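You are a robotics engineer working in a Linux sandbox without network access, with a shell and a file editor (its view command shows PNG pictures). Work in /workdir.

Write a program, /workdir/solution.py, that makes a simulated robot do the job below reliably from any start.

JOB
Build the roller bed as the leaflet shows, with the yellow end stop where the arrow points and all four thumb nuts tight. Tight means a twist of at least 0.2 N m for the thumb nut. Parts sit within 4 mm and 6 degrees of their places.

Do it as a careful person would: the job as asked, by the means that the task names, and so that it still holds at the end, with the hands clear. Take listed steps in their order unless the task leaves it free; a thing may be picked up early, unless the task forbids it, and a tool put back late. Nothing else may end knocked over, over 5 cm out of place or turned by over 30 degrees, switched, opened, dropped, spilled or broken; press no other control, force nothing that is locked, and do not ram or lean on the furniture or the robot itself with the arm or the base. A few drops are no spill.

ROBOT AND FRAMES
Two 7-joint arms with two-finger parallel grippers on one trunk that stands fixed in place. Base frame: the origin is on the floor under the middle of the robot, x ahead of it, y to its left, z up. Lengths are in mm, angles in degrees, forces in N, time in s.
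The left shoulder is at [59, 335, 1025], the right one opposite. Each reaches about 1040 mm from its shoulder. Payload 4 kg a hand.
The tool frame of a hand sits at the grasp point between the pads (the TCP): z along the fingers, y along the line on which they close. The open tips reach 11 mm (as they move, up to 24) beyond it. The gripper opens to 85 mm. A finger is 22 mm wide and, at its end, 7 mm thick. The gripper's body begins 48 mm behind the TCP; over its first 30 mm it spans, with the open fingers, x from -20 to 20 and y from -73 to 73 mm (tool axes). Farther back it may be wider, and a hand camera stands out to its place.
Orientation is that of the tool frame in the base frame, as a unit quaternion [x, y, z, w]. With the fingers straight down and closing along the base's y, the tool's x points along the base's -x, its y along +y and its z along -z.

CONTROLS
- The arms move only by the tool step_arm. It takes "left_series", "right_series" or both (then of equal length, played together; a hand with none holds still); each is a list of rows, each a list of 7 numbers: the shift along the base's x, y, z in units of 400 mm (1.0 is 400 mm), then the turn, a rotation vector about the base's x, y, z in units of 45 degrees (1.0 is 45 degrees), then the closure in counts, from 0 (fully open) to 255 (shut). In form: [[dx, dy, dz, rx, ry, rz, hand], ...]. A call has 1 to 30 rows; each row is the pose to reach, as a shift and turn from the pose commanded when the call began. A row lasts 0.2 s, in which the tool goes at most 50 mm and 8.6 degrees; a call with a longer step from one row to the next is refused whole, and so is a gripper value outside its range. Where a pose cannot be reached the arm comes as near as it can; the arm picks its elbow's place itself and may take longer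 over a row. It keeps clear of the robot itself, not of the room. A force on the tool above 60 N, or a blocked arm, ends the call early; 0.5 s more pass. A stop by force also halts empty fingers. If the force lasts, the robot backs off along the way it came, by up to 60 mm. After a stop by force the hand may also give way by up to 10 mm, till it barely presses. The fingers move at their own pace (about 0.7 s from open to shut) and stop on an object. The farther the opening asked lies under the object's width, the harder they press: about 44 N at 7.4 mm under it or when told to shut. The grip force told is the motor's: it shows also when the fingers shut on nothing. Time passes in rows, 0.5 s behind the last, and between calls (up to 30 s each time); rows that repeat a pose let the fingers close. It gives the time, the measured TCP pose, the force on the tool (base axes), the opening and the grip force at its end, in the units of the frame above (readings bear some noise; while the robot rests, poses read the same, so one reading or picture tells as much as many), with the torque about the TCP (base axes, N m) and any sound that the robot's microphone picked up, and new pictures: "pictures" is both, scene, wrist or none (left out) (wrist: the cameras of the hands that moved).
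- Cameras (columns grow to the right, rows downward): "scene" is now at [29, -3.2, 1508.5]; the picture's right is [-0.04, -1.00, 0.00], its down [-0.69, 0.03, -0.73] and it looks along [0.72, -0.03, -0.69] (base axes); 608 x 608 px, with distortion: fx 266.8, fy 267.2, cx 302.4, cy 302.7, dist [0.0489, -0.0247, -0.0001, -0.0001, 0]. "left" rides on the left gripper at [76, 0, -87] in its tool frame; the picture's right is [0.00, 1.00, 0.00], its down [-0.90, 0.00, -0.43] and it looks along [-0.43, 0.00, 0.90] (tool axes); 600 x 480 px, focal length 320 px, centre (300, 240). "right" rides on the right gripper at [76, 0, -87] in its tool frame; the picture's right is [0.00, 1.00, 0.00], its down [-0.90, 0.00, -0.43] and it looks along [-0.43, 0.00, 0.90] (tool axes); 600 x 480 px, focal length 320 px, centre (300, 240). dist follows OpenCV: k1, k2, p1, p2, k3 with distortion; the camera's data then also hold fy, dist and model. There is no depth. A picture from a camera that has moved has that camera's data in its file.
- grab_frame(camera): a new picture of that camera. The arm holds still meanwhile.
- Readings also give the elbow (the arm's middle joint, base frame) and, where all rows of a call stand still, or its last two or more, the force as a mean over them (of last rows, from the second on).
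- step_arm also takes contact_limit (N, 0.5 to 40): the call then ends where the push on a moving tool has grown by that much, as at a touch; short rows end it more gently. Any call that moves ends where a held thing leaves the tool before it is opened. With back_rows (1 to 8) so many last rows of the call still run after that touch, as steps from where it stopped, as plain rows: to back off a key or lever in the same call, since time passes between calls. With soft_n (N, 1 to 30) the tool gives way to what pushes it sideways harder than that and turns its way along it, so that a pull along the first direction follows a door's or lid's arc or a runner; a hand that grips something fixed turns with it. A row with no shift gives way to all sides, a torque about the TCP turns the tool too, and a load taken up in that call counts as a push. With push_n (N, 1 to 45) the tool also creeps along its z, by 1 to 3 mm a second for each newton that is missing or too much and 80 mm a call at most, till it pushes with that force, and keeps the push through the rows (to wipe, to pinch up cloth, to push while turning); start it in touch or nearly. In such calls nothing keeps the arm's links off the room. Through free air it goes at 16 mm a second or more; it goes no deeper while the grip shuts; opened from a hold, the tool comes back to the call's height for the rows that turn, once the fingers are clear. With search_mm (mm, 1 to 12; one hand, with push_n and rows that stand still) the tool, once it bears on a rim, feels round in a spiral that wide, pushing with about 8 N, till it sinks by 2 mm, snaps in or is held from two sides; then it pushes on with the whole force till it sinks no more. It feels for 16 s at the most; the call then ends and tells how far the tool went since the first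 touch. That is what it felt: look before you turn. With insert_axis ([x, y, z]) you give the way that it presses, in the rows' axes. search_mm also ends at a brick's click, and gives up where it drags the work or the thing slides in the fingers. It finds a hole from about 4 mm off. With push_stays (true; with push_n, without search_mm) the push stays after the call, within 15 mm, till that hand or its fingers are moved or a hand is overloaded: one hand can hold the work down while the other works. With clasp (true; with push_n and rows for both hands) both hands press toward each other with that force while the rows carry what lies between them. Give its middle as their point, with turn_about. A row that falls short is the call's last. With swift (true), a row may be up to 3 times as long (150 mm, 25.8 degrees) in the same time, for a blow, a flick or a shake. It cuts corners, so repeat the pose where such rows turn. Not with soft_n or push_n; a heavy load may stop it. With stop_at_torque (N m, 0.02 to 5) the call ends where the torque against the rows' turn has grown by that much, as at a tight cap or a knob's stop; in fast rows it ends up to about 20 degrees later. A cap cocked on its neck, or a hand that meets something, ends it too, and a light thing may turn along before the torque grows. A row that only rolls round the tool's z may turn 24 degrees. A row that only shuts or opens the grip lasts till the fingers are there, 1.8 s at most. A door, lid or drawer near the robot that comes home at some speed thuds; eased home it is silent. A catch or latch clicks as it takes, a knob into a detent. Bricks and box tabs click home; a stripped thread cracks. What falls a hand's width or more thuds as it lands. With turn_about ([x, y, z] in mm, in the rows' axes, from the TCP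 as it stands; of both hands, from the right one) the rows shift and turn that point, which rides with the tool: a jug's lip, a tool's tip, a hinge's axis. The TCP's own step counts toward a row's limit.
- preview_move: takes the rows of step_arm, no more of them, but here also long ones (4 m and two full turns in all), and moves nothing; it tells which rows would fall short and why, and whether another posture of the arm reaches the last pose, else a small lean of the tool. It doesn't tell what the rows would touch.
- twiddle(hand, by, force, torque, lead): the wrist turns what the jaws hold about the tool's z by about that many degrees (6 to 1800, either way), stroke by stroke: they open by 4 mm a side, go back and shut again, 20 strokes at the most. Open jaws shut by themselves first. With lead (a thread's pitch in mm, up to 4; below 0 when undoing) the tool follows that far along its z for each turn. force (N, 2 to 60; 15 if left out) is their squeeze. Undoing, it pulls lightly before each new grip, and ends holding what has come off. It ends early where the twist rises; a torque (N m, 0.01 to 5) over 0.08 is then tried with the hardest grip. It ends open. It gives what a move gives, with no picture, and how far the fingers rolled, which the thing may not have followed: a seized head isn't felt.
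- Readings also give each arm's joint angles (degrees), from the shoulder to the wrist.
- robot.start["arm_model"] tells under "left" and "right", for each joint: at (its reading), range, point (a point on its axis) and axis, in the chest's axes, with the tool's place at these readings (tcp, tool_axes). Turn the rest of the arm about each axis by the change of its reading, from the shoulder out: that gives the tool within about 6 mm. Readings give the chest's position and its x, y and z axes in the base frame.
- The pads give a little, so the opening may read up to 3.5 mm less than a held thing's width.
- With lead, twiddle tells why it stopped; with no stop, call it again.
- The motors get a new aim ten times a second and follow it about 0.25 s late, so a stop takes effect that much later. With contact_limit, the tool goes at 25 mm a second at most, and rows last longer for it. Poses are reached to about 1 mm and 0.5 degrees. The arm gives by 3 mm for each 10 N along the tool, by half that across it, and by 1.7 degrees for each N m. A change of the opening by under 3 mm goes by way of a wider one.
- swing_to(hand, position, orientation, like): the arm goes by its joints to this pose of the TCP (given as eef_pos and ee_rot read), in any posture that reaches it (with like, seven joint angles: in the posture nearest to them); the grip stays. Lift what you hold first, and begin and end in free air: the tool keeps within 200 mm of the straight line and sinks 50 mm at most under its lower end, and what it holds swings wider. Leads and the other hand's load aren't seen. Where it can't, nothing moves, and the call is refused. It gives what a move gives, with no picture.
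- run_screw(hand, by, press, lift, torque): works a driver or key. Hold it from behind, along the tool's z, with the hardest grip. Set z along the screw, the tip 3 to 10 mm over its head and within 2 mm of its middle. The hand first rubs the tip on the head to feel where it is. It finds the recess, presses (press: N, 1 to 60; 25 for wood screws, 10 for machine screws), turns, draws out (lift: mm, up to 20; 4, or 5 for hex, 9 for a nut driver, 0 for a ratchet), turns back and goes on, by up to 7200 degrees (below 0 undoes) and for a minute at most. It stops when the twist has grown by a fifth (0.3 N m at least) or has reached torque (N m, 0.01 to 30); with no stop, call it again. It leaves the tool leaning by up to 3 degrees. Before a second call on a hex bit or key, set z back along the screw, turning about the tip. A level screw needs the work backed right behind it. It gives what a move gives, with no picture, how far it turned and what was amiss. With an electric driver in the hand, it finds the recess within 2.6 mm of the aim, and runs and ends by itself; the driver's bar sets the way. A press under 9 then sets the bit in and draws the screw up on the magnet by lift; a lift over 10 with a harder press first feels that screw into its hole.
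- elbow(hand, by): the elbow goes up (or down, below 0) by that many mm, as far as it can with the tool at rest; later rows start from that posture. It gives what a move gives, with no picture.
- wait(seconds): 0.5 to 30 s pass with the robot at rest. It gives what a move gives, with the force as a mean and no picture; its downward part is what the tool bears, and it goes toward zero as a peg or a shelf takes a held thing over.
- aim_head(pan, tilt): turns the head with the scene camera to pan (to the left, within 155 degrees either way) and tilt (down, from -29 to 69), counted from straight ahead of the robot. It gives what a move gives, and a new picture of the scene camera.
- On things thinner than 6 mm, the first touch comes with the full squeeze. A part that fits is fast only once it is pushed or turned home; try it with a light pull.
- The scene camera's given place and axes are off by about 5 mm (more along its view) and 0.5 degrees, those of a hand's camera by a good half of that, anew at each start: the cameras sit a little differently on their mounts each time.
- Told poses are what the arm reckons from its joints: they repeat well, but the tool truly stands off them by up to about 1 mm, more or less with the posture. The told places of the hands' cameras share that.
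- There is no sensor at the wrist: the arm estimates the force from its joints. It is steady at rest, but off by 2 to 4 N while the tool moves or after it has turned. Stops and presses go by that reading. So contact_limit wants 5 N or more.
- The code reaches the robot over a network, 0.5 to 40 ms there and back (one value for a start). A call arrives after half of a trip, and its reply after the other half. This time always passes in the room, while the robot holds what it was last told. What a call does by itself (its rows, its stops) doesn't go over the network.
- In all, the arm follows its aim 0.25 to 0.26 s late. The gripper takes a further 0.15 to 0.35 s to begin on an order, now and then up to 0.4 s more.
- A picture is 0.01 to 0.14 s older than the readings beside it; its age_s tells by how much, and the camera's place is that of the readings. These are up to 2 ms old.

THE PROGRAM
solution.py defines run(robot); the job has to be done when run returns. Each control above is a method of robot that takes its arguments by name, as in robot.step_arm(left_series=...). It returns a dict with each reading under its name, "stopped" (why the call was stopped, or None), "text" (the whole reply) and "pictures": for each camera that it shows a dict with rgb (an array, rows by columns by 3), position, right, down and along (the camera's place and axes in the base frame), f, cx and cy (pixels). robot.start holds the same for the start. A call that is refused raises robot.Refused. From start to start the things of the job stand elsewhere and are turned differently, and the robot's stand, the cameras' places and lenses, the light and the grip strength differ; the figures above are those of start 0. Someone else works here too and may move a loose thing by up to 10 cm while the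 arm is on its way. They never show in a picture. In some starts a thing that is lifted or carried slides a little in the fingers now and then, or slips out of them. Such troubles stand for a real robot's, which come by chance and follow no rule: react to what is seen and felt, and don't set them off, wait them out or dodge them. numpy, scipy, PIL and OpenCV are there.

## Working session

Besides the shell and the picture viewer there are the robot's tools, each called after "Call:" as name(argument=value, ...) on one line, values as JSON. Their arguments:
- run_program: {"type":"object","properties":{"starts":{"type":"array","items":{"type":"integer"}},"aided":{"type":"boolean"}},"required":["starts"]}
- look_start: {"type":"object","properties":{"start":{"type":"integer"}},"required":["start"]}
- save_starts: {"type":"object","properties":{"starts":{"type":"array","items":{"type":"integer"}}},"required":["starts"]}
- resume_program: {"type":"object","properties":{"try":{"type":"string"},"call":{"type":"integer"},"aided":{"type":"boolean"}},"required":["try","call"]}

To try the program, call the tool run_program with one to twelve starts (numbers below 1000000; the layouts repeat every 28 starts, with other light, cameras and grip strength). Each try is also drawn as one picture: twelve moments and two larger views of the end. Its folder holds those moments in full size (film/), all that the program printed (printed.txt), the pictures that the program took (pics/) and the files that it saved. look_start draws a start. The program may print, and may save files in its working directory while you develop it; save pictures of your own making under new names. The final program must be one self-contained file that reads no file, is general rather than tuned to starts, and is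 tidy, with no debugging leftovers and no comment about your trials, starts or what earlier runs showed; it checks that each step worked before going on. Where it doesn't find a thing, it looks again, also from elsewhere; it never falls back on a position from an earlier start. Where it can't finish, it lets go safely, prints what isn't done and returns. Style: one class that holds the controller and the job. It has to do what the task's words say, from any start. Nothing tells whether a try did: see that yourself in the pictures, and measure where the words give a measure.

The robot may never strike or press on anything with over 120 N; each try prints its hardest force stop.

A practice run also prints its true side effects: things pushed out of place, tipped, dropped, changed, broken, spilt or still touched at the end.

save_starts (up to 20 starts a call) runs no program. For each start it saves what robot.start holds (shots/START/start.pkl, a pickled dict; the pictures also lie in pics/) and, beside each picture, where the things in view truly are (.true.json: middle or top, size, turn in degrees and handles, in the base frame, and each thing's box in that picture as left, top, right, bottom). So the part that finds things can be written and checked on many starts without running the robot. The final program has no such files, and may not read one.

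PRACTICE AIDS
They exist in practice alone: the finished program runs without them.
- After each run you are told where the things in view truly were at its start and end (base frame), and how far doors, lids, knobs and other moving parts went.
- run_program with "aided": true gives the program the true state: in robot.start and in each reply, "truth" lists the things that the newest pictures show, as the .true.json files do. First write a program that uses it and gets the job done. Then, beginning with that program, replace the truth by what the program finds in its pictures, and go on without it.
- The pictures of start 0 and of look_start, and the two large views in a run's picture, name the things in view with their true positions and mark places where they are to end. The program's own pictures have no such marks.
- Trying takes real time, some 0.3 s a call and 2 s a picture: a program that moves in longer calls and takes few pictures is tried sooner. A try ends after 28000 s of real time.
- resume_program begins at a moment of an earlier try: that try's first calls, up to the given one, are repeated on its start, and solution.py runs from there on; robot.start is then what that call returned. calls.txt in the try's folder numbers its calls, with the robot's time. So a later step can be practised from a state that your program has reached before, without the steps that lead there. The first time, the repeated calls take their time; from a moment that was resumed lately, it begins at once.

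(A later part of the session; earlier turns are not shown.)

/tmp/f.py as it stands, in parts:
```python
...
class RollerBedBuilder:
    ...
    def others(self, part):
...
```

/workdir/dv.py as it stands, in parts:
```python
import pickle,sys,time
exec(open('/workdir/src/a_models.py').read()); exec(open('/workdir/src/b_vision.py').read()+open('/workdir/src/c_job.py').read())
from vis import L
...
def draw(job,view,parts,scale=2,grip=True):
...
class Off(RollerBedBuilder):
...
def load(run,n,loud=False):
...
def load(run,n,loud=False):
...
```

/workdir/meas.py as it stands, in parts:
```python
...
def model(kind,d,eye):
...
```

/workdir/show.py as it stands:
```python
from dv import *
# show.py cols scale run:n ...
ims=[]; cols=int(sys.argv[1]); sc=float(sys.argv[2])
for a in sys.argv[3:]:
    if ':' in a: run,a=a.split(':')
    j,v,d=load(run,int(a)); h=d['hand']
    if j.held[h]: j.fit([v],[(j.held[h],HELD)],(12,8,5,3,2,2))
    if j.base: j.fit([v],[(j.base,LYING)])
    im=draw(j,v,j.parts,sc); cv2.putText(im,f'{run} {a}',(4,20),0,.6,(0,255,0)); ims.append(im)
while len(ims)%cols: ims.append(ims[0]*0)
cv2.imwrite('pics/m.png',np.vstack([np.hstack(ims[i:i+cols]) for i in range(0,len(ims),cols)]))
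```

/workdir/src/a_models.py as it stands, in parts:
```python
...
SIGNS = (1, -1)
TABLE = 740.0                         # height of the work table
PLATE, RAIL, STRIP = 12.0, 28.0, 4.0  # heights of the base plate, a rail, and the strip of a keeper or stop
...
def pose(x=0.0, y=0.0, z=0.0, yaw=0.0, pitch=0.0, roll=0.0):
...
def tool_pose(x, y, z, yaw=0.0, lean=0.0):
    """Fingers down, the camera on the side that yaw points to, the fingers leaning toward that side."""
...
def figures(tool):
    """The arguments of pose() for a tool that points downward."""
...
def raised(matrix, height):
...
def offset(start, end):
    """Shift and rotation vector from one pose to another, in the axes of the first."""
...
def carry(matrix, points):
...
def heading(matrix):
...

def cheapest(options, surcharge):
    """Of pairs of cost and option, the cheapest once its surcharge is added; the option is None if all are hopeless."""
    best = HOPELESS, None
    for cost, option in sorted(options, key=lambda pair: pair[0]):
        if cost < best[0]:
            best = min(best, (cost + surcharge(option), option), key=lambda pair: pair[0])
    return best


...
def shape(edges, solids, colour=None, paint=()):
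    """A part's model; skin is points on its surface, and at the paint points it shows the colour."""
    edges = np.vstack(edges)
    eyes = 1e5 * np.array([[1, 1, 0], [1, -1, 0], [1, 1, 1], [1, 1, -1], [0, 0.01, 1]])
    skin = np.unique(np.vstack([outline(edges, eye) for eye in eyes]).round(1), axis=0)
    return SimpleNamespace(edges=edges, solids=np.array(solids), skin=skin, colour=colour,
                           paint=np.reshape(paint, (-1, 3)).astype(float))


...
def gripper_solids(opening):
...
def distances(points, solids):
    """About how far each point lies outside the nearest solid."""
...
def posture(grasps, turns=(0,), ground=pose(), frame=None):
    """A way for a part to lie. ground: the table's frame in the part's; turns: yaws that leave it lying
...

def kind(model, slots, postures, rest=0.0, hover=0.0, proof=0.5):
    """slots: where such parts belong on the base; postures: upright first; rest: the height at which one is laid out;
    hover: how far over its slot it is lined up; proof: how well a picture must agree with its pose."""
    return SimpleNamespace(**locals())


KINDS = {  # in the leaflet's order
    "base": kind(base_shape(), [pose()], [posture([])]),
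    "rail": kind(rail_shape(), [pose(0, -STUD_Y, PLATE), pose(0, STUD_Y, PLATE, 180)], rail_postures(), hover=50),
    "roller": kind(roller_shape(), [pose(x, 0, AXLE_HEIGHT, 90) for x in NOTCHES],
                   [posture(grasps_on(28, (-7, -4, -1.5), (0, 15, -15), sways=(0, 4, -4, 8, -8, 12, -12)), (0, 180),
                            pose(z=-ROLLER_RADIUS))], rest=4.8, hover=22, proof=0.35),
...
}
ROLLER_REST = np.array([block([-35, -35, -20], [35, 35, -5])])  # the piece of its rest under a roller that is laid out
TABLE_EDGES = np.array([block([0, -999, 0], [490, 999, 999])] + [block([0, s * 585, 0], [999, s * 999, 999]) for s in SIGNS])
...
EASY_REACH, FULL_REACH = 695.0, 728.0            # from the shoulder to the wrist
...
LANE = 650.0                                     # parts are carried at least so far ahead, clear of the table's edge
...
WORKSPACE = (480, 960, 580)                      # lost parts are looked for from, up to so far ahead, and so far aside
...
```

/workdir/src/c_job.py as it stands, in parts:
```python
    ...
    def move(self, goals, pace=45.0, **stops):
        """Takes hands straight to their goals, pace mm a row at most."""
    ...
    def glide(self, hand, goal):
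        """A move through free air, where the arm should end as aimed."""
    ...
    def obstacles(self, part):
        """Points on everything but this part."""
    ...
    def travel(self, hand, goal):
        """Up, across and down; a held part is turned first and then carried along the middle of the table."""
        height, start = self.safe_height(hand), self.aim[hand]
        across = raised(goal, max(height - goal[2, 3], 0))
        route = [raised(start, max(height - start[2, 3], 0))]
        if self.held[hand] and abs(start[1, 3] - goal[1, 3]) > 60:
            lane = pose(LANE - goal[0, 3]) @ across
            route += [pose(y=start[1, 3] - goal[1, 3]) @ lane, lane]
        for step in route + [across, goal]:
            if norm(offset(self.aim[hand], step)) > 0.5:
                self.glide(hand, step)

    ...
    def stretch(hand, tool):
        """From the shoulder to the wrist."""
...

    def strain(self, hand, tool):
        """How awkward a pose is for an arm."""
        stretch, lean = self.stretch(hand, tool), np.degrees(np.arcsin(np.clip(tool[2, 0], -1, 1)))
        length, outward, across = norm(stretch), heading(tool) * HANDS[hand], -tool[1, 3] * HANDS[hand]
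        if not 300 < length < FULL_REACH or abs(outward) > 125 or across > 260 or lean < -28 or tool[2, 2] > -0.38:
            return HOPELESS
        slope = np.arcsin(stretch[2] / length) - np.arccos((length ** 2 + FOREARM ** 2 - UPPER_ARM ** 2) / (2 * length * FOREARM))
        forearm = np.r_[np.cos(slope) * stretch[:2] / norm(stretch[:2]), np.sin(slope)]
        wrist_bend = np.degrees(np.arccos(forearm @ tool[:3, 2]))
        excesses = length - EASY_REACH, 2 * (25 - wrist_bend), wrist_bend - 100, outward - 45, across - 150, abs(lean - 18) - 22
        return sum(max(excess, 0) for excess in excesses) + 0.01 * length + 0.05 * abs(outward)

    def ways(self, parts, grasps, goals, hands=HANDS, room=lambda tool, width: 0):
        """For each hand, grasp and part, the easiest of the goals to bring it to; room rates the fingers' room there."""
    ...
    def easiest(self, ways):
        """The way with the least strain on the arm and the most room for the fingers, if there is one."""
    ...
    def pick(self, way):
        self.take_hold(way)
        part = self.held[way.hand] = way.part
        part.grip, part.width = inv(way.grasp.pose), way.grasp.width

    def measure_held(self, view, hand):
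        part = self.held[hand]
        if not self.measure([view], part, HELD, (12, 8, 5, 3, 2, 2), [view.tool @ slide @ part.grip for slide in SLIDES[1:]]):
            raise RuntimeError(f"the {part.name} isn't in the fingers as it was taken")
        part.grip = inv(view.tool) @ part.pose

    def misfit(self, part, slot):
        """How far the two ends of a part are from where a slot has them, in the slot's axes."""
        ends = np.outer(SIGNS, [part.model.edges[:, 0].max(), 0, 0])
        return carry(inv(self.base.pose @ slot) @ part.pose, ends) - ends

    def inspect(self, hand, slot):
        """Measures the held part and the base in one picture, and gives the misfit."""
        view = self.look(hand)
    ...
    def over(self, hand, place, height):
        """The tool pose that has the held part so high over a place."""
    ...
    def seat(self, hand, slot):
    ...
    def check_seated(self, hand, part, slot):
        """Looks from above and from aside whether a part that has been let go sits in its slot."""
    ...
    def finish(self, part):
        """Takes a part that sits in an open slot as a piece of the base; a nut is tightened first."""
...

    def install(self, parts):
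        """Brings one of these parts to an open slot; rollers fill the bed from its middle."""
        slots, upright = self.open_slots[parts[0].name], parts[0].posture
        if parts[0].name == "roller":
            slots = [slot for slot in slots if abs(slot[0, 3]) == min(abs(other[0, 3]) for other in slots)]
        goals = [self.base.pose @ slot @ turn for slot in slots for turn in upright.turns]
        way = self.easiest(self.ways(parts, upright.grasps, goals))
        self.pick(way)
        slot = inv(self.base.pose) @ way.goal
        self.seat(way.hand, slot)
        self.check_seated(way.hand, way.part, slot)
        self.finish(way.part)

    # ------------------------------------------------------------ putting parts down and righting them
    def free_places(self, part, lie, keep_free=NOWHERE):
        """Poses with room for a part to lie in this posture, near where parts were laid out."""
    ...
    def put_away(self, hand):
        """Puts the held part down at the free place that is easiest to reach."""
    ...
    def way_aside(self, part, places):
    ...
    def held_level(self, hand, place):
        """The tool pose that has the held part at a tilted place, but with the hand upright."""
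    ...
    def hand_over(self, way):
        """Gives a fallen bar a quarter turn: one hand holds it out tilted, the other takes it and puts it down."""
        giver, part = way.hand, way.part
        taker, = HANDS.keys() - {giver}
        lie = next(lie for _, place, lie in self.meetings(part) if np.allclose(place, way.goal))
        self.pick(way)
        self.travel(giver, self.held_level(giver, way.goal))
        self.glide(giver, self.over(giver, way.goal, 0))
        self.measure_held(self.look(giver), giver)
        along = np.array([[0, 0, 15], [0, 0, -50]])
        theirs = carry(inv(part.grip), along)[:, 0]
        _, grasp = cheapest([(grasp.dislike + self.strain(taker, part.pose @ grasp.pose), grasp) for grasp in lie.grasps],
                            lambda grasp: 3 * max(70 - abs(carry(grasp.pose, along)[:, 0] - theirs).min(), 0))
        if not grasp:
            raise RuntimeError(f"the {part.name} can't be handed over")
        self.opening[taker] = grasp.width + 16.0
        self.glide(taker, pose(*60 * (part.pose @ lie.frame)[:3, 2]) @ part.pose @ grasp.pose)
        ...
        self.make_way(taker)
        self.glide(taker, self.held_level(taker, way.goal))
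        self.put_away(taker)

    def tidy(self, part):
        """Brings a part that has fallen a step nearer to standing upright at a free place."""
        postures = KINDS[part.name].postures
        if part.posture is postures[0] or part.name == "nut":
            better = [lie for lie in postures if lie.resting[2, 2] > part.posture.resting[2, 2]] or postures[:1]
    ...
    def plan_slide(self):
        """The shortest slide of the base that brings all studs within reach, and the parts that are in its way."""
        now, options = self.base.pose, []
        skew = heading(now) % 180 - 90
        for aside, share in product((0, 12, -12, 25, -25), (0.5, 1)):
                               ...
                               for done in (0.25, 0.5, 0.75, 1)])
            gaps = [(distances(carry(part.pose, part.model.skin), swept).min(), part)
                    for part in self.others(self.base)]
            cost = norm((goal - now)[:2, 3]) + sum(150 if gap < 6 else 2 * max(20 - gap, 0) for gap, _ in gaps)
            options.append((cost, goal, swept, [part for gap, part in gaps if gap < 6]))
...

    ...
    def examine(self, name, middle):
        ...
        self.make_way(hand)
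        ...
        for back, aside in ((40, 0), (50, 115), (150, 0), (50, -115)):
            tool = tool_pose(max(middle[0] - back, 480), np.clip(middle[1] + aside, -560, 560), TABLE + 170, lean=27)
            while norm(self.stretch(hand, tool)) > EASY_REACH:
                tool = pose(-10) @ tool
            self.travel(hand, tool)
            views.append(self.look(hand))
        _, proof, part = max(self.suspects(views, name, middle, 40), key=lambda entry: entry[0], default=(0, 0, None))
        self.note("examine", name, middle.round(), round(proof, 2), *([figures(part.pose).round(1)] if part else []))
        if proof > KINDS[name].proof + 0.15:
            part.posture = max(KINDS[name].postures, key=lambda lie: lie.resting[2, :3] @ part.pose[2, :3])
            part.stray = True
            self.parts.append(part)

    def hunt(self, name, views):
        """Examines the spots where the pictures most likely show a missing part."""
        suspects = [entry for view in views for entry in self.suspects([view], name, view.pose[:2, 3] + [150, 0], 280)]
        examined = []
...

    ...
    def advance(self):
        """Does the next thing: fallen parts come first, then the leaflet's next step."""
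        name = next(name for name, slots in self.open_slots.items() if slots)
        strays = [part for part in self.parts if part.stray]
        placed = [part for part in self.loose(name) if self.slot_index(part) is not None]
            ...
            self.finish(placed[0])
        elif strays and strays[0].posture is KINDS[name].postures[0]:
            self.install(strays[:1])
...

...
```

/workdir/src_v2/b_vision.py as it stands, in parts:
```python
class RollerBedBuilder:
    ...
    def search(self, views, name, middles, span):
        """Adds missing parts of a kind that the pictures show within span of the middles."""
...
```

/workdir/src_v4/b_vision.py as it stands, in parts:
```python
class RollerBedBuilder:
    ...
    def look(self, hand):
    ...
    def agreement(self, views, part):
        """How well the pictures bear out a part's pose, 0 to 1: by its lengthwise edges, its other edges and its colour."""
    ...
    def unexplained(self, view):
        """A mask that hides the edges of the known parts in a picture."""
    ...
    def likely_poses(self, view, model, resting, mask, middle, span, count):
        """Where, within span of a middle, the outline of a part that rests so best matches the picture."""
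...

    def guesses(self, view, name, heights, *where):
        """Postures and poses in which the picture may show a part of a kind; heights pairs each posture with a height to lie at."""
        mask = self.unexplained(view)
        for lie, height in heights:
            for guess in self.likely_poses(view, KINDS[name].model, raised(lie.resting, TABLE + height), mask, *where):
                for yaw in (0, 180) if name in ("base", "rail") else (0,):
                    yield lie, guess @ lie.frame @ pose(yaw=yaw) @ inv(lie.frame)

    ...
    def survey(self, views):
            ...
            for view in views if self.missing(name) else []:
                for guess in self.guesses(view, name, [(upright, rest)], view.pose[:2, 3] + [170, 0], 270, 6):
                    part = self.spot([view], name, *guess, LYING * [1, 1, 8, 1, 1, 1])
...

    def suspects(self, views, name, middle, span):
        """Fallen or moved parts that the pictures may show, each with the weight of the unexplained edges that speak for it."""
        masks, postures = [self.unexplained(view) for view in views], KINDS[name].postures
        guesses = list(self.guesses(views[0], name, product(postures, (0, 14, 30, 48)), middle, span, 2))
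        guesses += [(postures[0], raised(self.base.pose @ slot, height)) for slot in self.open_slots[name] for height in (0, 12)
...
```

View /workdir/pics/m.png

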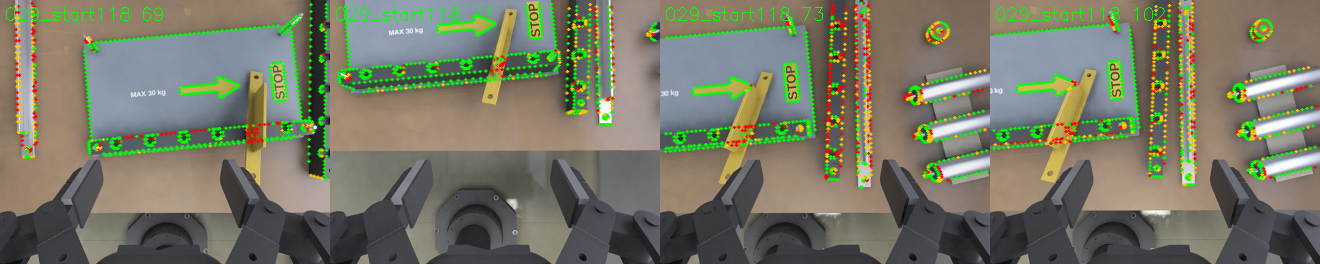

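```bash
cd /workdir && awk '$1+0>=259 && $1+0<=268 && $2 ~ /^t/' runs/029_start119/log.txt | grep -v -e search -e notches | sed -E 's/ T\[[^]]*\]//g; s/ J\[[^]]*\]//g; s/  */ /g; s/\[ /[/g' | cut -c1-260; echo; awk '$1+0>=331 && $1+0<=342 && $2 ~ /^t/' runs/029_start127/log.txt | grep -v -e search -e notches | sed -E 's/ T\[[^]]*\]//g; s/ J\[[^]]*\]//g; s/  */ /g; s/\[ /[/g' | cut -c1-260
```

```text
259 t355 base 517 [0.75 0.65] [-0.02 -0.08 0.14 0.03 -0.02 -0.12]
259 t355 measure keeper 0.95 0 [-0.2 0.03 -1.06 -0.03 -0.4 0.18]
259 t355 seated [-0.2 0.51 0.05 -0.19 -0.45 -2.16]
259 t355 CHECKPOINT keeper
259 t355 plan stop right 77 -6.0 [535. 5. 776. 88. -0. 180.] [640. -154. 821. -3. -0. 180.]
260 t357 move | r [528.9 5.6 906.2 88.1 -0. ] e[0.1 -0.3 0.8 -0. 0.2 0.1] F[0.3, -0.5, 1.1] w60.1
261 t357 measure stop 0.97 0 [0.8 -0.35 0. -0. -0. 0.07]
262 t358 move | r [529.3 6.4 811.2 88.2 -0. ] e[0. -0.4 0. -0.1 0.2 0.1] F[-0.3, -1.0, 1.0] w19.9
263 t358 measure stop 0.93 0 [0.06 0.15 0.28 0. 0. -0.01]
264 t360 move | r [529.1 6.4 776.5 88.2 -0. ] e[-0.4 -0. -0.3 -0.1 0.2 0.1] F[-0.3, 2.5, 1.4] w19.9
265 t362 grip | r [529.1 6.4 776.5 88.2 -0. ] e[-0.4 -0. -0.3 -0.1 0.2 0.1] F[0.3, 3.1, 1.1] w3.9
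266 t363 move | r [529.1 6.4 856.7 88.2 -0. ] e[0.7 -0.3 0.1 -0.1 0.2 0.1] F[0.1, 3.5, -0.7] w0.0
266 t363 SETBACK the stop slipped out of the fingers
267 t364 grip | l [520. 430. 1000. 0. -10.] e[0.1 0.1 0. -0.1 0.1 0.1] F[-0.1, -0.4, 3.5] w67.9 STOP stopped in row 1 (right hand): the held thing left the tool; the commanded pose is now the measured one
268 t365 move | l [520. 430. 1000. 0. -10.] e[0.2 0.1 0. -0.1 0.1 0.1] F[-0.2, -0.5, 3.6] w67.9

331 t511 base 619 [0.8 0.7] [0.01 0.2 -0.19 0.03 -0.03 -0.02]
331 t511 measure roller 0.81 0 [0.01 -0.19 1.22 0. -0.27 -0.17]
331 t511 seated [0.01 -0.42 1.58 0.01 0.04 0.86]
331 t511 CHECKPOINT roller
331 t511 plan keeper right 16 0.0 [701. -293. 773. 3. -20. 180.] [574. 20. 812. 90. -20. 180.]
332 t513 move | r [701. -292.7 902.7 3.2 -20. ] e[-0.9 -0.4 0.1 -0.1 0.1 -0.2] F[0.0, 0.1, -0.8] w60.5
333 t513 measure keeper 0.79 0 [-0.21 0.34 0.23 0. 0. -0.19]
334 t514 move | r [700.8 -292.5 808. 3. -20. ] e[-0.7 -0. 0.6 0.1 0.1 -0.2] F[1.4, -0.5, -1.4] w20.4
335 t514 measure keeper 0.92 0 [-1. 0.2 0.1 -0.01 -0. -0.01]
336 t517 move | r [699.8 -292.3 773.1 3. -20. ] e[-0.2 -0.3 0. 0.1 0.1 -0.2] F[-0.8, -0.6, 1.1] w20.4
337 t518 grip | r [699.8 -292.3 773.1 3. -20. ] e[-0.1 -0.3 0.3 0.2 0.1 -0.1] F[-0.4, 0.3, 0.3] w4.0
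338 t519 move | r [699.8 -292.3 841.6 3. -20. ] e[-0.1 0.2 0.7 0.1 0.1 -0.2] F[-0.7, -0.9, -1.4] w4.0
339 t522 move | r [650. -292.3 841.6 89.6 -19.9] e[-1.1 0.1 -0. -0. 0.1 0. ] F[0.1, 0.0, -0.2] w4.0
340 t525 move | r [650. 19.9 841.6 89.6 -19.9] e[-2.3 -29.4 0.4 0.2 -0.3 0.3] F[-3.2, 2.3, 0.9] w0.0 STOP stopped in row 10 (right hand): the held thing left the tool; the commanded pose is now the measured one
340 t525 SETBACK the keeper slipped out of the fingers
341 t526 grip | l [520. 430. 1000. 0. -10.] e[0. -0.1 0.6 0.2 -0.2 0.1] F[-1.0, 0.0, -0.4] w68.4
342 t527 move | l [520. 430. 1000. 0. -10.] e[0. 0. 0.6 0.2 -0.2 0.1] F[-1.0, 0.1, -0.4] w68.4
```

```bash
cd /workdir && cat > t23.py <<'EOF'
import re,glob,sys
for d in sorted(glob.glob('runs/02[3-9]_*')+glob.glob('runs/03*_*')):
    try: L=open(d+'/log.txt').read().split('\n')
    except: continue
    for i,l in enumerate(L):
        if 'slipped' in l and 'SETBACK' in l:
            k=i; n=0
            while not (' grip ' in L[k]) and k>0: n+=' move ' in L[k]; k-=1
            t0=int(L[k].split()[1][1:]); t1=int(l.split()[1][1:])
            m=[x for x in L[k:i] if ' move ' in x][-1]
            g=lambda s:[round(float(v)) for v in re.search(r'\[([^\]]*)\]',s)[1].split()[:3]]
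            print(d[5:],l.split()[0],l.split()[4],'move',n,'dt',t1-t0,g(L[k]),'->',g(m),'STOP' in m)
EOF
python3 t23.py; grep -E 'SETBACK|plan|slide|examine' runs/029_start120/log.txt | sed -E 's/  */ /g; s/\[ /[/g' | cut -c1-130 | head -14;  grep -E 'SETBACK|plan|slide|examine' runs/029_start117/log.txt | sed -E 's/  */ /g; s/\[ /[/g' | cut -c1-130 | grep -B2 -A3 still
```

```text
023_start101 104 rail move 5 dt 9 [748, -233, 774] -> [731, -23, 836] False
023_start103 71 stop move 1 dt 1 [554, -68, 778] -> [554, -68, 846] False
023_start103 256 roller move 1 dt 2 [680, -405, 775] -> [680, -405, 840] True
024_start105 109 roller move 1 dt 1 [542, -418, 775] -> [542, -418, 840] False
025_start110 267 keeper move 1 dt 1 [739, 244, 773] -> [739, 244, 852] False
025_start116 343 nut move 1 dt 2 [750, -417, 773] -> [750, -417, 868] True
028_start110 19 rail move 1 dt 1 [680, 188, 773] -> [680, 188, 842] False
028_start110 76 stop move 1 dt 1 [580, -11, 776] -> [580, -11, 845] False
028_start110 343 stop move 1 dt 1 [679, 200, 778] -> [679, 200, 859] False
029_start117 60 rail move 2 dt 4 [621, -248, 774] -> [650, -248, 842] True
029_start117 344 keeper move 1 dt 2 [720, -289, 773] -> [720, -289, 842] False
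029_start117 400 keeper move 2 dt 3 [721, 246, 773] -> [650, 246, 854] True
029_start119 266 stop move 1 dt 1 [529, 6, 776] -> [529, 6, 857] False
029_start120 19 rail move 1 dt 1 [696, 188, 773] -> [696, 188, 842] False
029_start120 402 nut move 2 dt 3 [754, -430, 773] -> [650, -430, 867] False
029_start120 552 nut move 3 dt 6 [771, -339, 773] -> [650, -154, 867] True
029_start127 46 stop move 1 dt 1 [551, -85, 776] -> [551, -85, 846] False
029_start127 106 rail move 1 dt 1 [796, -226, 773] -> [796, -226, 843] False
029_start127 340 keeper move 3 dt 7 [700, -292, 773] -> [650, 20, 842] True
11 t36 plan rail left 23 -3.0 [696. 185. 773. 0. -15. 180.] [617. -3. 785. -90. -15. 180.]
19 t48 SETBACK the rail slipped out of the fingers
42 t100 examine rail [700. 158.] 0.89 [699.8 188.2 749.8 -0.2 -0. 89.9]
42 t100 plan rail left 21 0.0 [649. 174. 769. -0. -10. 180.] [629. 20. 930. 7. -7. 135.]
61 t137 SETBACK there is no place to put the rail
87 t205 examine rail [679. 15.] 0.86 [678.6 15.7 761.6 -0.3 5.2 359.1]
87 t205 plan rail left 23 0.0 [676. 16. 795. 0. -15. 179.] [617. -2. 785. -90. -20. 180.]
112 t245 slide [692. -6. 740.] [647. -6. 740.] -90 ['stop']
112 t245 plan stop left 16 0.0 [559. -8. 776. -79. -0. 180.] [650. 185. 776. 0. 0. 180.]
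126 t263 plan base right 21 0.0 [617. -11. 785. 90. -15. 180.] [572. -11. 785. 90. -15. 180.]
140 t282 plan rail right 23 0.0 [749. -214. 773. 5. -25. 180.] [724. -16. 786. 90. -25. 180.]
167 t321 plan roller right 16 0.0 [570. -426. 775. 79. -0. 180.] [649. -33. 791. -0. 0. 180.]
188 t344 plan roller right 17 0.0 [630. -438. 775. 78. -0. 180.] [649. 16. 790. -0. -0. 180.]
209 t370 plan roller left 17 0.0 [573. 396. 775. -100. 0. 180.] [650. 63. 791. -0. -0. 180.]
253 t402 plan roller left 18 0.0 [686. 377. 775. -104. 0. 180.] [649. 115. 790. 1. -0. 180.]
275 t430 plan keeper left 16 0.0 [720. 236. 773. 0. -20. 180.] [576. -26. 813. -89. -20. 180.]
316 t483 SETBACK the keeper doesn't keep still in the fingers
336 t510 plan keeper right 20 0.0 [720. -290. 773. 1. -25. 180.] [575. 11. 813. 91. -25. 180.]
344 t525 SETBACK the keeper slipped out of the fingers
367 t567 examine keeper [701. -290.] 0.93 [701.5 -290.3 740.2 -178.9 0.1 0.1]
```

```bash
cd /workdir && python3 show.py 3 0.7 029_start119:261 029_start119:263 029_start127:357 029_start127:359 029_start127:361 029_start127:363; awk '$1+0>=50 && $1+0<=70 && $2 ~ /^t/' runs/029_start120/log.txt | grep -v -e search -e notches | sed -E 's/ T\[[^]]*\]//g; s/ J\[[^]]*\]//g; s/  */ /g; s/\[ /[/g' | cut -c1-150 | tail -16
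```

```text
57 t130 grip | r [723.7 -11.9 923.9 -11. -10. ] e[0.1 0.2 0. 0. -0.1 0. ] F[-3.2, 0.2, 0.4] w20.1
58 t131 grip | l [629.3 20.4 930.4 7.1 -7.1] e[0.1 -0.2 0.2 -0.2 0.1 0.2] F[-0.8, 0.1, 1.0] w44.6
59 t132 move | l [630. 69.7 980.1 7.1 -7.1] e[-0.2 0. 0.1 -0.2 0.1 0.2] F[-1.1, 0.1, 1.6] w44.6
60 t135 move | l [520. 430. 1000. 0. -10.] e[0. 0. 0.8 -0.1 0.2 0. ] F[0.8, -0.4, 0.0] w44.6
61 t137 move | r [723.9 17. 940.1 0. -15. ] e[-0.2 0.4 -0.2 0.2 -0.1 -0. ] F[-1.4, -0.2, -1.5] w20.1
61 t137 SETBACK there is no place to put the rail
62 t138 grip | l [520. 430. 1000. 0. -10.] e[-0.1 0.1 -0.2 -0.1 0.2 0. ] F[0.7, 0.4, -1.5] w52.5
63 t139 move | l [520. 430. 1000. 0. -10.] e[-0.1 0.1 -0.2 -0.1 0.2 0. ] F[0.8, 0.3, -1.8] w52.5
64 t140 move | l [520. 430. 1000. 0. -10.] e[-0.1 0.1 -0.2 -0.1 0.2 0. ] F[1.0, 0.2, -1.6] w52.5
65 t142 move | r [723.9 17. 985.1 0. -15. ] e[0.5 -0.1 -0.6 0.2 -0.1 -0. ] F[-1.0, 0.7, -3.3] w20.1
66 t149 move | r [723.9 17. 838. 0. -15. ] e[-0.5 0.6 -0.3 0.2 -0.1 -0. ] F[-0.2, -0.6, 1.1] w20.1
67 t152 move | r [723.9 17. 740. 0. -15. ] e[0.2 0.6 49.8 0.4 0.3 -0. ] F[0.1, -0.4, -0.6] w20.1 STOP stopped in row 13 (right hand): the force on the
68 t153 grip | r [724.1 17.6 789.8 0.4 -14.7] e[-0.1 -0.8 0. -0.6 -0.5 0.1] F[-0.4, -0.1, -2.1] w28.4
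69 t156 move | r [724.1 17.6 910. 0.4 -14.7] e[-0.2 -0.1 -1.3 -0.6 -0.5 0.1] F[1.3, -0.2, -0.6] w28.4
70 t156 move | r [724.1 17.6 910. 0.4 -14.7] e[-0.1 -0.3 -1. -0.6 -0.5 0.1] F[1.7, 0.4, -0.3] w28.4
70 t156 CHECKPOINT stock
```

View /workdir/pics/m.png

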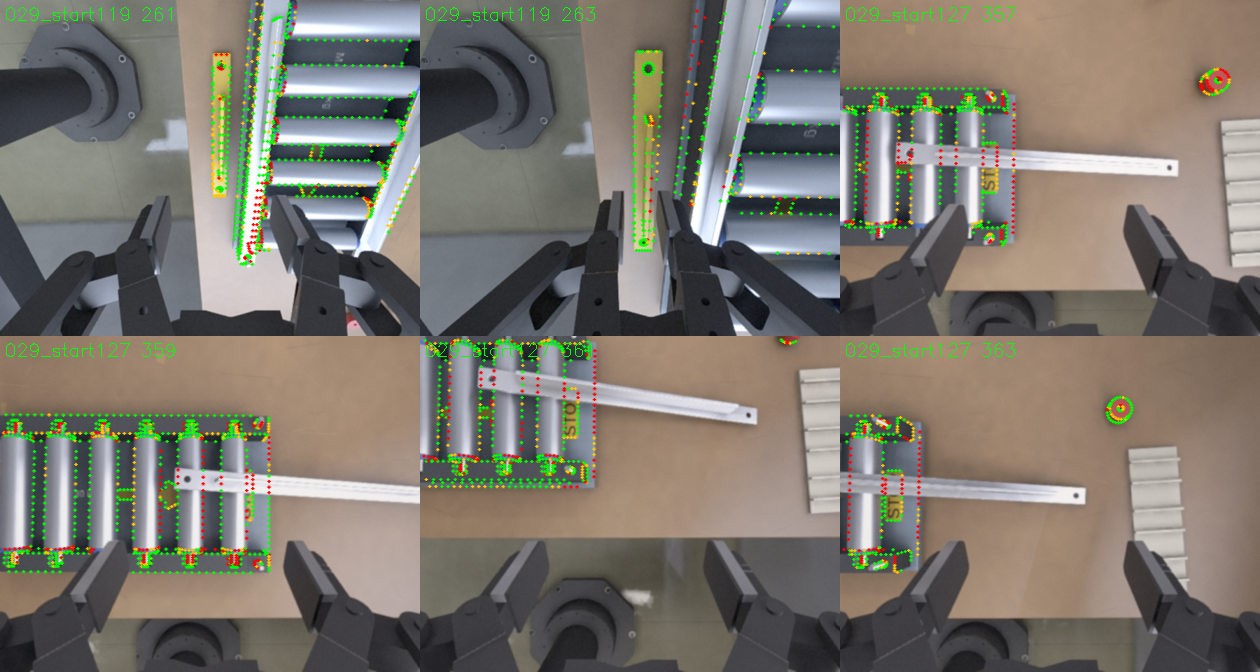

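```bash
cd /workdir && cat t17.py; cat show.py | head -30
```

```text
from dv import *
import sys
run=sys.argv[1]; name=sys.argv[2]; n=int(sys.argv[3]); middle=np.array([float(a) for a in sys.argv[4:6]])
import glob
ns=sorted(int(f[-8:-4]) for f in glob.glob(f'runs/{run}/v*.pkl')); ns=[k for k in ns if k<=n][-3:]
L3=[load(run,k) for k in ns]; j=L3[-1][0]; views=[]
for jj,v,d in L3: v.mount=j.mounts[d['hand']]; views.append(v)
t=time.time(); res=sorted(j.suspects(views,name,middle,40),key=lambda e:-e[0]); print(time.time()-t)
seen=[]
for w,p,part in res:
    if any(norm(offset(part.pose,q.pose))<3 for q in seen): continue
    seen.append(part); print(round(w,1),round(p,2),figures(part.pose).round(1),[round(j.agreement([v],part),2) for v in views])
    if len(seen)>5: break
ims=[draw(j,v,[seen[0]],1.0) for v in views]
cv2.imwrite('pics/m.png',np.hstack(ims))
from dv import *
# show.py cols scale run:n ...
ims=[]; cols=int(sys.argv[1]); sc=float(sys.argv[2])
for a in sys.argv[3:]:
    if ':' in a: run,a=a.split(':')
    j,v,d=load(run,int(a)); h=d['hand']
    if j.held[h]: j.fit([v],[(j.held[h],HELD)],(12,8,5,3,2,2))
    if j.base: j.fit([v],[(j.base,LYING)])
    im=draw(j,v,j.parts,sc); cv2.putText(im,f'{run} {a}',(4,20),0,.6,(0,255,0)); ims.append(im)
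while len(ims)%cols: ims.append(ims[0]*0)
cv2.imwrite('pics/m.png',np.vstack([np.hstack(ims[i:i+cols]) for i in range(0,len(ims),cols)]))
```

```bash
cd /workdir && python3 - <<'EOF'
def sub(p, *pairs):
    s=open(p).read()
    for a,b in pairs:
        assert s.count(a)==1,(p,a,s.count(a))
        s=s.replace(a,b)
    open(p,'w').write(s)
sub('src/a_models.py',
('''    return SimpleNamespace(edges=edges, solids=np.array(solids), skin=skin, colour=colour,
''','''    return SimpleNamespace(edges=edges, solids=np.array(solids), skin=skin, half_length=edges[:, 0].max(), colour=colour,
'''),
('''def kind(model,''','''def slopes(half_length):
    """What a fallen bar may lie on: one end on the table or the base plate, the other on something higher."""
    return [pose(z=low + rise, pitch=s * np.degrees(np.arcsin(rise / half_length)))
            for low, rise, s in product((0, PLATE), (12, 24, 36), SIGNS) if rise < half_length / 2]


def kind(model,'''),
('''ROLLER_REST = ''','''LEVELS = [pose(z=height) for height in (0, 14, 30, 48)]         # on which a fallen part may lie flat
ROLLER_REST = '''))
sub('src/b_vision.py',
('''    def guesses(self, view, name, heights, *where):
        """Postures and poses in which the picture may show a part of a kind; heights pairs each posture with a height to lie at."""
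        mask = self.unexplained(view)
        for lie, height in heights:
            for guess in self.likely_poses(view, KINDS[name].model, raised(lie.resting, TABLE + height), mask, *where):
''','''    def guesses(self, view, name, postures, supports, *where):
        """Postures and poses in which the picture may show a part of a kind that lies on one of these supports."""
        mask = self.unexplained(view)
        for lie, support in product(postures, supports):
            for guess in self.likely_poses(view, KINDS[name].model, raised(support @ lie.resting, TABLE), mask, *where):
'''),
('self.guesses(view, name, [(upright, rest)], view','self.guesses(view, name, [upright], [pose(z=rest)], view'),
('def suspects(self, views, name, middle, span):','def suspects(self, views, name, supports, middle, span):'),
('self.guesses(views[0], name, product(postures, (0, 14, 30, 48)), middle, span, 2)','self.guesses(views[0], name, postures, supports, middle, span, 2)'))
sub('src/c_job.py',
('[part.model.edges[:, 0].max(), 0, 0]','[part.model.half_length, 0, 0]'),
('''            tool = tool_pose(max(middle[0] - back, 480), np.clip(middle[1] + aside, -560, 560), TABLE + 170, lean=27)
            while norm(self.stretch(hand, tool)) > EASY_REACH:
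                tool = pose(-10) @ tool
            self.travel(hand, tool)
            views.append(self.look(hand))
        _, proof, part = max(self.suspects(views, name, middle, 40), key=lambda entry: entry[0], default=(0, 0, None))
''','''            tool = tool_pose(max(middle[0] - back, 480), np.clip(middle[1] + aside, -560, 560), TABLE + 170, lean=27)
            self.travel(hand, self.within_reach(hand, tool))
            views.append(self.look(hand))
        half_length, suspects = KINDS[name].model.half_length, []
        for supports in (LEVELS, slopes(half_length)):
            suspects += self.suspects(views, name, supports, middle, 35 + half_length / 3)
            _, proof, part = max(suspects, key=lambda entry: entry[0], default=(0, 0, None))
            if proof > 0.85:
                break
'''),
('self.suspects([view], name, view.pose[:2, 3] + [150, 0], 280)]','self.suspects([view], name, LEVELS, view.pose[:2, 3] + [150, 0], 280)]'),
('''    def strain(self, hand, tool):''','''    def within_reach(self, hand, tool):
        """A pose drawn back toward the robot till the arm reaches it with ease."""
        while norm(self.stretch(hand, tool)) > EASY_REACH and tool[0, 3] > WORKSPACE[0]:
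            tool = pose(-10) @ tool
        return tool

    def strain(self, hand, tool):'''),
('''            route += [pose(y=start[1, 3] - goal[1, 3]) @ lane, lane]
''','''            route += [self.within_reach(hand, step) for step in (pose(y=start[1, 3] - goal[1, 3]) @ lane, lane)]
'''))
EOF
cat > t17.py <<'EOF'
from dv import *
import glob
ims=[]
for spec in sys.argv[1:]:
    run,name,n,x,y=spec.split(','); n=int(n); middle=np.array([float(x),float(y)])
    ns=sorted(int(f[-8:-4]) for f in glob.glob(f'runs/{run}/v*.pkl')); ns=[k for k in ns if k<=n][-4:]
    L3=[load(run,k) for k in ns]; j=L3[-1][0]; views=[]
    for jj,v,d in L3: v.mount=j.mounts[d['hand']]; views.append(v)
    h=KINDS[name].model.half_length; allr=[]
    for sup in (LEVELS, slopes(h)):
        t=time.time(); res=sorted(j.suspects(views,name,sup,middle,35+h/3),key=lambda e:-e[0]); print(spec,round(time.time()-t)); allr+=res
        seen=[]
        for w,p,part in res:
            if any(norm(offset(part.pose,q.pose))<3 for q in seen): continue
            seen.append(part); print('  ',round(w,1),round(p,2),figures(part.pose).round(1),[round(j.agreement([v],part),2) for v in views], sum(norm(offset(part.pose,q[2].pose))<3 for q in res))
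            if len(seen)>1: break
    best=max(allr,key=lambda e:e[0])[2]
    ims.append(np.hstack([draw(j,v,[best],0.55) for v in views]))
cv2.imwrite('pics/m.png',np.vstack(ims))
EOF
cat dv.py | head -20; sh mk.sh; python3 t17.py 029_start127,keeper,363,652,-205 029_start127,keeper,392,657,-190 029_start118,stop,73,639,-106 029_start118,stop,330,601,-135 029_start118,roller,300,661,-113
```

```text
import pickle,sys,time
exec(open('/workdir/src/a_models.py').read()); exec(open('/workdir/src/b_vision.py').read()+open('/workdir/src/c_job.py').read())
from vis import L
from lay import things
np.set_printoptions(precision=2,suppress=True,linewidth=160)
NAMES={'roller bed base':'base','notched rail':'rail','keeper strip':'keeper','roller':'roller','end stop':'stop','thumb nut':'nut'}
def draw(job,view,parts,scale=2,grip=True):
    im=cv2.resize((np.clip(view.image,0,1)*255).astype(np.uint8)[:,:,::-1],None,fx=scale,fy=scale,interpolation=cv2.INTER_CUBIC)
    for part in parts:
        e=job.visible_edges(view,part)
        if len(e)<1: continue
        m=job.match(view,part,e,2)
        eye=(inv(part.pose)@view.pose@view.mount.pose)[:3,3]
        uv=job.pixels(view,carry(part.pose,outline(e,eye)))
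        for q,o,c in zip(uv,m.miss,m.clear):
            cv2.circle(im,tuple((((q+.5)*scale-.5)*16).astype(int)),16,(0,255,0) if c>.3 and abs(o)<.7 else (0,200,255) if c>.3 and abs(o)<1.2 else (0,0,255),-1,cv2.LINE_AA,4)
    return im
class Off(RollerBedBuilder):
    def __init__(s): pass
    def note(s,*a,**k):
029_start127,keeper,363,652,-205 3
   27.1 0.58 [ 655.2 -210.6  761.9  -93.1    7.6  352.1] [np.float64(0.65), np.float64(0.61), np.float64(0.4), np.float64(0.62)] 1
   15.6 0.47 [ 656.  -184.3  771.    87.    -2.6    2.1] [np.float64(0.55), np.float64(0.49), np.float64(0.33), np.float64(0.46)] 1
029_start127,keeper,363,652,-205 13
   116.6 0.89 [ 654.5 -212.3  770.   -92.7   11.3  358.6] [np.float64(0.91), np.float64(0.94), np.float64(0.79), np.float64(0.79)] 2
   114.6 0.88 [ 654.5 -212.3  770.    87.3  -11.3    1.4] [np.float64(0.9), np.float64(0.94), np.float64(0.78), np.float64(0.79)] 2
029_start127,keeper,392,657,-190 3
   6.1 0.48 [ 652.8 -210.1  741.3  -91.1    0.4   12.9] [np.float64(0.49), np.float64(0.34), np.float64(0.47), np.float64(0.51)] 1
   5.8 0.42 [ 655.1 -191.5  771.8   87.1   -0.9    7. ] [np.float64(0.5), np.float64(0.55), np.float64(0.29), np.float64(0.36)] 1
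029_start127,keeper,392,657,-190 13
   96.6 0.85 [ 654.4 -212.2  769.8   87.3  -11.2    1.5] [np.float64(0.88), np.float64(0.81), np.float64(0.76), np.float64(0.84)] 1
   95.8 0.85 [ 654.4 -212.2  769.8  -92.7   11.2  358.5] [np.float64(0.88), np.float64(0.81), np.float64(0.76), np.float64(0.84)] 1
029_start118,stop,73,639,-106 1
   2.9 0.45 [ 641.2 -117.2  755.5  -12.5   -0.3    0. ] [np.float64(0.55), np.float64(0.38), np.float64(0.4), np.float64(0.38)] 1
   2.3 0.44 [ 634.3 -116.2  771.4  167.7   -6.1    2.2] [np.float64(0.62), np.float64(0.33), np.float64(0.45), np.float64(0.21)] 1
029_start118,stop,73,639,-106 6
   101.8 0.91 [ 637.4 -117.2  779.1  -12.2   17.8  354.7] [np.float64(0.95), np.float64(0.91), np.float64(0.93), np.float64(0.75)] 2
   99.3 0.9 [ 637.4 -117.1  779.2  167.9  -17.7    5.1] [np.float64(0.95), np.float64(0.87), np.float64(0.93), np.float64(0.75)] 1
029_start118,stop,330,601,-135 1
   13.7 0.58 [ 608.  -111.4  788.2   54.6    0.2    3.5] [np.float64(0.66), np.float64(0.61), np.float64(0.56), np.float64(0.45)] 1
   5.0 0.53 [ 605.8 -111.2  753.2 -121.9   -3.6    7.7] [np.float64(0.5), np.float64(0.47), np.float64(0.68), np.float64(0.4)] 1
029_start118,stop,330,601,-135 6
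   34.9 0.75 [ 606.2 -113.2  772.6 -125.2  -12.1  353. ] [np.float64(0.72), np.float64(0.71), np.float64(0.77), np.float64(0.73)] 1
   31.6 0.73 [ 606.7 -112.5  776.2 -125.    -9.4  355.8] [np.float64(0.62), np.float64(0.73), np.float64(0.75), np.float64(0.74)] 1
029_start118,roller,300,661,-113 1
   16.4 0.52 [ 666.4 -107.1  771.6  102.8   -4.8  359.9] [np.float64(0.49), np.float64(0.45), np.float64(0.6), np.float64(0.52)] 1
   6.5 0.46 [ 666.9 -107.   761.3  -77.1    1.4    0. ] [np.float64(0.53), np.float64(0.13), np.float64(0.44), np.float64(0.53)] 1
029_start118,roller,300,661,-113 2
   29.4 0.6 [ 664.8 -107.5  778.4  -75.3   11.2    0.1] [np.float64(0.67), np.float64(0.45), np.float64(0.56), np.float64(0.66)] 1
   29.3 0.6 [ 664.8 -107.5  777.9  104.9  -11.     0.1] [np.float64(0.63), np.float64(0.46), np.float64(0.52), np.float64(0.7)] 1
```

```bash
cd /workdir && python3 - <<'EOF'
def sub(p, *pairs):
    s=open(p).read()
    for a,b in pairs:
        assert s.count(a)==1,(p,a,s.count(a))
        s=s.replace(a,b)
    open(p,'w').write(s)
sub('src/c_job.py',
('''        part.grip, part.width = inv(way.grasp.pose), way.grasp.width

''','''        part.grip, part.width = inv(way.grasp.pose), way.grasp.width
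        if part.name != "roller":
            self.leave_edge(way.hand)

    def leave_edge(self, hand):
        """Takes a part that lies near the table's edge inward, low and as far as there is room, before it is lifted."""
        part, goal = self.held[hand], raised(self.aim[hand], 4)
        solids, points = np.r_[part.model.solids @ inv(part.grip), gripper_solids(part.width)], self.obstacles(part)
        while (goal @ part.grip)[0, 3] < LANE - 50 and distances(carry(inv(pose(5) @ goal), points), solids).min() > 7:
            goal = pose(5) @ goal
        if goal[0, 3] > self.aim[hand][0, 3] + 10:
            self.move({hand: raised(self.aim[hand], 4)})
            self.move({hand: goal}, 20.0)

'''),
('''    def install(self, parts):
        """Brings one of these parts to an open slot; rollers fill the bed from its middle."""
        slots, upright = self.open_slots[parts[0].name], parts[0].posture
        if parts[0].name == "roller":
            slots = [slot for slot in slots if abs(slot[0, 3]) == min(abs(other[0, 3]) for other in slots)]
        goals = [self.base.pose @ slot @ turn for slot in slots for turn in upright.turns]
        way = self.easiest(self.ways(parts, upright.grasps, goals))
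        self.pick(way)
        slot = inv(self.base.pose) @ way.goal
        self.seat(way.hand, slot)
        self.check_seated(way.hand, way.part, slot)
        self.finish(way.part)
''','''    # ------------------------------------------------------------ building parts in

    def due(self):
        """The kind of part that the leaflet wants next."""
        return next(name for name, slots in self.open_slots.items() if slots)

    def goals(self, part):
        """Where a part may be built in now, as it lies; rollers fill the bed from its middle."""
        slots = self.open_slots[part.name] if part.posture is KINDS[self.due()].postures[0] else []
        if part.name == "roller":
            slots = [slot for slot in slots if abs(slot[0, 3]) == min(abs(other[0, 3]) for other in slots)]
        return [self.base.pose @ slot @ turn for slot in slots for turn in part.posture.turns]

    def build_in(self, hand, goal):
        part, slot = self.held[hand], inv(self.base.pose) @ goal
        self.seat(hand, slot)
        self.check_seated(hand, part, slot)
        self.finish(part)

    def install(self, parts):
        """Takes the handiest of these parts and builds it in."""
        way = self.easiest(self.ways(parts, parts[0].posture.grasps, self.goals(parts[0])))
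        self.pick(way)
        self.build_in(way.hand, way.goal)
'''),
('''        """Gives a fallen bar a quarter turn: one hand holds it out tilted, the other takes it and puts it down."""''',
 '''        """Gives a fallen bar a quarter turn: one hand holds it out tilted, the other takes it and builds it in or puts it down."""'''),
('''        self.glide(taker, self.held_level(taker, way.goal))
        self.put_away(taker)
''','''        self.glide(taker, self.held_level(taker, way.goal))
        _, goal = cheapest([(self.strain(taker, self.over(taker, goal, 50)), goal) for goal in self.goals(part)])
        if goal is None:
            self.put_away(taker)
        else:
            self.build_in(taker, goal)
'''),
('''        name = next(name for name, slots in self.open_slots.items() if slots)
        strays''','''        name = self.due()
        strays'''),
('elif strays and strays[0].posture is KINDS[name].postures[0]:','elif strays and self.goals(strays[0]):'),
('''        """The shortest slide of the base that brings all studs within reach, and the parts that are in its way."""''',
 '''        """The shortest slide of the base that brings all studs within reach, and the parts that are in its way.

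        So is a part that would be penned in between the base and the table's edge."""'''),
('''            gaps = [(distances(carry(part.pose, part.model.skin), swept).min(), part)
                    for part in self.others(self.base)]
''','''            swept = np.r_[swept, KINDS["base"].model.solids[:1] @ inv(pose(-100) @ goal)]
            gaps = [(distances(carry(part.pose, part.model.skin), swept).min(), part)
                    for part in self.others(self.base)]
'''))
sub('src/a_models.py',('def cheapest(options, surcharge):','def cheapest(options, surcharge=lambda option: 0):'))
EOF
cat t13.py | head -40; ls shots | head -50 | tr '\n' ' '
```

```text
# dry run of the planner on a saved state
from dv import *
d=pickle.load(open('runs/019_start2/c0011.pkl','rb')); j=Off(); j.__dict__.update(d); j.loud=True; j.seated=[]
for p in j.parts: p.model=KINDS[p.name].model
for name in ('rail','roller','keeper','stop','nut'):
    t=time.time(); w=j.easiest(j.ways(j.loose(name),KINDS[name].upright.grasps,[j.base.pose@s for s in j.open_slots[name]])); print(round(time.time()-t,2))
print(j.reading.keys())
a=pickle.load(open('shots/1/start.pkl','rb'))['arm_model']['left']
for q in a['joints'] if 'joints' in a else a: print(q)
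0 1 10 11 12 13 14 15 16 17 18 19 2 20 21 22 23 24 25 26 27 3 4 5 6 7 8 9 
```

```bash
cd /workdir && cat > t24.py <<'EOF'
from dv import *
import glob,re
for d in sorted(glob.glob('runs/02[459]_*')):
    log=open(d+'/log.txt').read(); m=re.search(r'^(\d+) t\d+ CHECKPOINT rail\n\d+ t\d+ slide (.*)',log,re.M)
    if not m: continue
    j=Off(); j.__dict__.update(pickle.load(open(f'{d}/c{int(m[1]):04d}.pkl','rb')))
    for p in j.parts:
        p.posture = max(KINDS[p.name].postures, key=lambda lie: lie.resting[2, :3] @ p.posture.resting[2, :3])
        if p.name!='base': p.model=KINDS[p.name].model
    goal,swept,way=j.plan_slide(); out=''
    for part in way:
        w=j.way_aside(part,j.free_places(part,part.posture,swept))
        if not w: out+=' NO WAY'; continue
        j.held[w.hand]=part; part.grip,part.width=inv(w.grasp.pose),w.grasp.width; j.aim[w.hand]=w.start@w.grasp.pose
        goals=[]; j.move=lambda g,*a,**k: goals.append(g[w.hand]); j.leave_edge(w.hand)
        out+=f' | {part.name} {w.hand} {part.pose[:2,3].round()} -> in {goals[-1][0,3] if goals else 0:.0f} -> {w.goal[:2,3].round()}'
    print(d[5:],re.sub(r' +',' ',m[2])[-32:],'NOW',goal[:2,3].round(),round(heading(goal)),out)
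EOF
python3 t24.py
```

```text
Traceback (most recent call last):
  File "/workdir/t24.py", line 12, in <module>
    w=j.way_aside(part,j.free_places(part,part.posture,swept))
  File "<string>", line 826, in way_aside
  File "<string>", line 507, in easiest
  File "/workdir/dv.py", line 21, in note
    if s.loud: print(*a)
       ^^^^^^
AttributeError: 'Off' object has no attribute 'loud'
```

```bash
cd /workdir && sed -i 's/j=Off(); j.__dict__/j=Off(); j.loud=False; j.__dict__/' t24.py && python3 t24.py
```

```text
024_start105 33. 740.] [645. -8. 740.] -90 [] NOW [642. -21.] -90  | stop left [532.  15.] -> in 572 -> [642. 192.]
024_start106 .] [645. -13. 740.] -90 ['stop'] NOW [645. -13.] -90  | stop left [571.  19.] -> in 586 -> [648. 183.]
024_start107 .] [642. -21. 740.] -90 ['stop'] NOW [642. -21.] -90  | stop left [550.  12.] -> in 585 -> [648. 191.]
024_start108 34. 740.] [645. -9. 740.] -90 [] NOW [642. -22.] -90  | stop left [530. -73.] -> in 585 -> [637. 189.]
025_start109 .] [645. -34. 740.] -87 ['stop'] NOW [645. -34.] -87  | stop left [549. -19.] -> in 569 -> [625. 184.]
025_start110 .] [645. -11. 740.] -90 ['stop'] NOW [645. -11.] -90  | stop left [580. -11.] -> in 595 -> [634. 200.]
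025_start111 0.] [646. -3. 740.] -90 ['stop'] NOW [646.  -3.] -90  | stop left [551.  29.] -> in 566 -> [632. 200.]
025_start112 .] [645. -13. 740.] -90 ['stop'] NOW [645. -13.] -90  | stop left [547.  14.] -> in 572 -> [639. 194.]
025_start113 0.] [648. -2. 740.] -90 ['stop'] NOW [648.  -2.] -90  | stop left [553. -48.] -> in 588 -> [723. 190.]
025_start114 .] [646. -16. 740.] -89 ['stop'] NOW [646. -16.] -89  | stop left [572. -84.] -> in 0 -> [633. 182.]
025_start115 .] [641. -20. 740.] -90 ['stop'] NOW [641. -20.] -90  | stop left [540. -41.] -> in 565 -> [727. 192.]
025_start116 9.] [645. -8. 739.] -90 ['stop'] NOW [645.  -8.] -90  | stop left [553.  46.] -> in 603 -> [672. 190.]
029_start117 18. 740.] [646. -6. 740.] -90 [] NOW [646.  -6.] -90  | stop left [528. -41.] -> in 588 -> [689. 192.]
029_start118 .] [646. -25. 740.] -87 ['stop'] NOW [646. -25.] -87  | stop left [ 546. -121.] -> in 566 -> [696. 178.]
029_start119 28. 740.] [647. -3. 740.] -90 [] NOW [647.  -3.] -90  | stop left [535.   5.] -> in 575 -> [791. 193.]
029_start120 0.] [647. -6. 740.] -90 ['stop'] NOW [647.  -6.] -90  | stop left [559.  -8.] -> in 0 -> [650. 185.]
029_start121 .] [645. -23. 740.] -87 ['stop'] NOW [645. -23.] -87  | stop left [559.  44.] -> in 584 -> [635. 194.]
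029_start122 4. 740.] [646. -14. 740.] -89 [] NOW [646. -14.] -89  | stop left [529. -57.] -> in 579 -> [650. 197.]
029_start123 .] [646. -19. 740.] -88 ['stop'] NOW [646. -19.] -88  | stop left [541.  -8.] -> in 596 -> [685. 188.]
029_start124 0.] [646. -4. 740.] -90 ['stop'] NOW [646.  -4.] -90  | stop left [550.  54.] -> in 565 -> [650. 197.]
029_start125 .] [642. -19. 740.] -90 ['stop'] NOW [642. -19.] -90  | stop left [544. -67.] -> in 584 -> [697. 177.]
029_start126 0.] [646. -7. 740.] -90 ['stop'] NOW [646.  -7.] -90  | stop left [551. -58.] -> in 581 -> [750. 198.]
029_start127 0.] [645. -0. 740.] -90 ['stop'] NOW [645.  -0.] -90  | stop left [550. -85.] -> in 575 -> [633. 201.]
029_start128 .] [646. -18. 741.] -88 ['stop'] NOW [646. -18.] -88  | stop left [543. -26.] -> in 593 -> [651. 191.]
```

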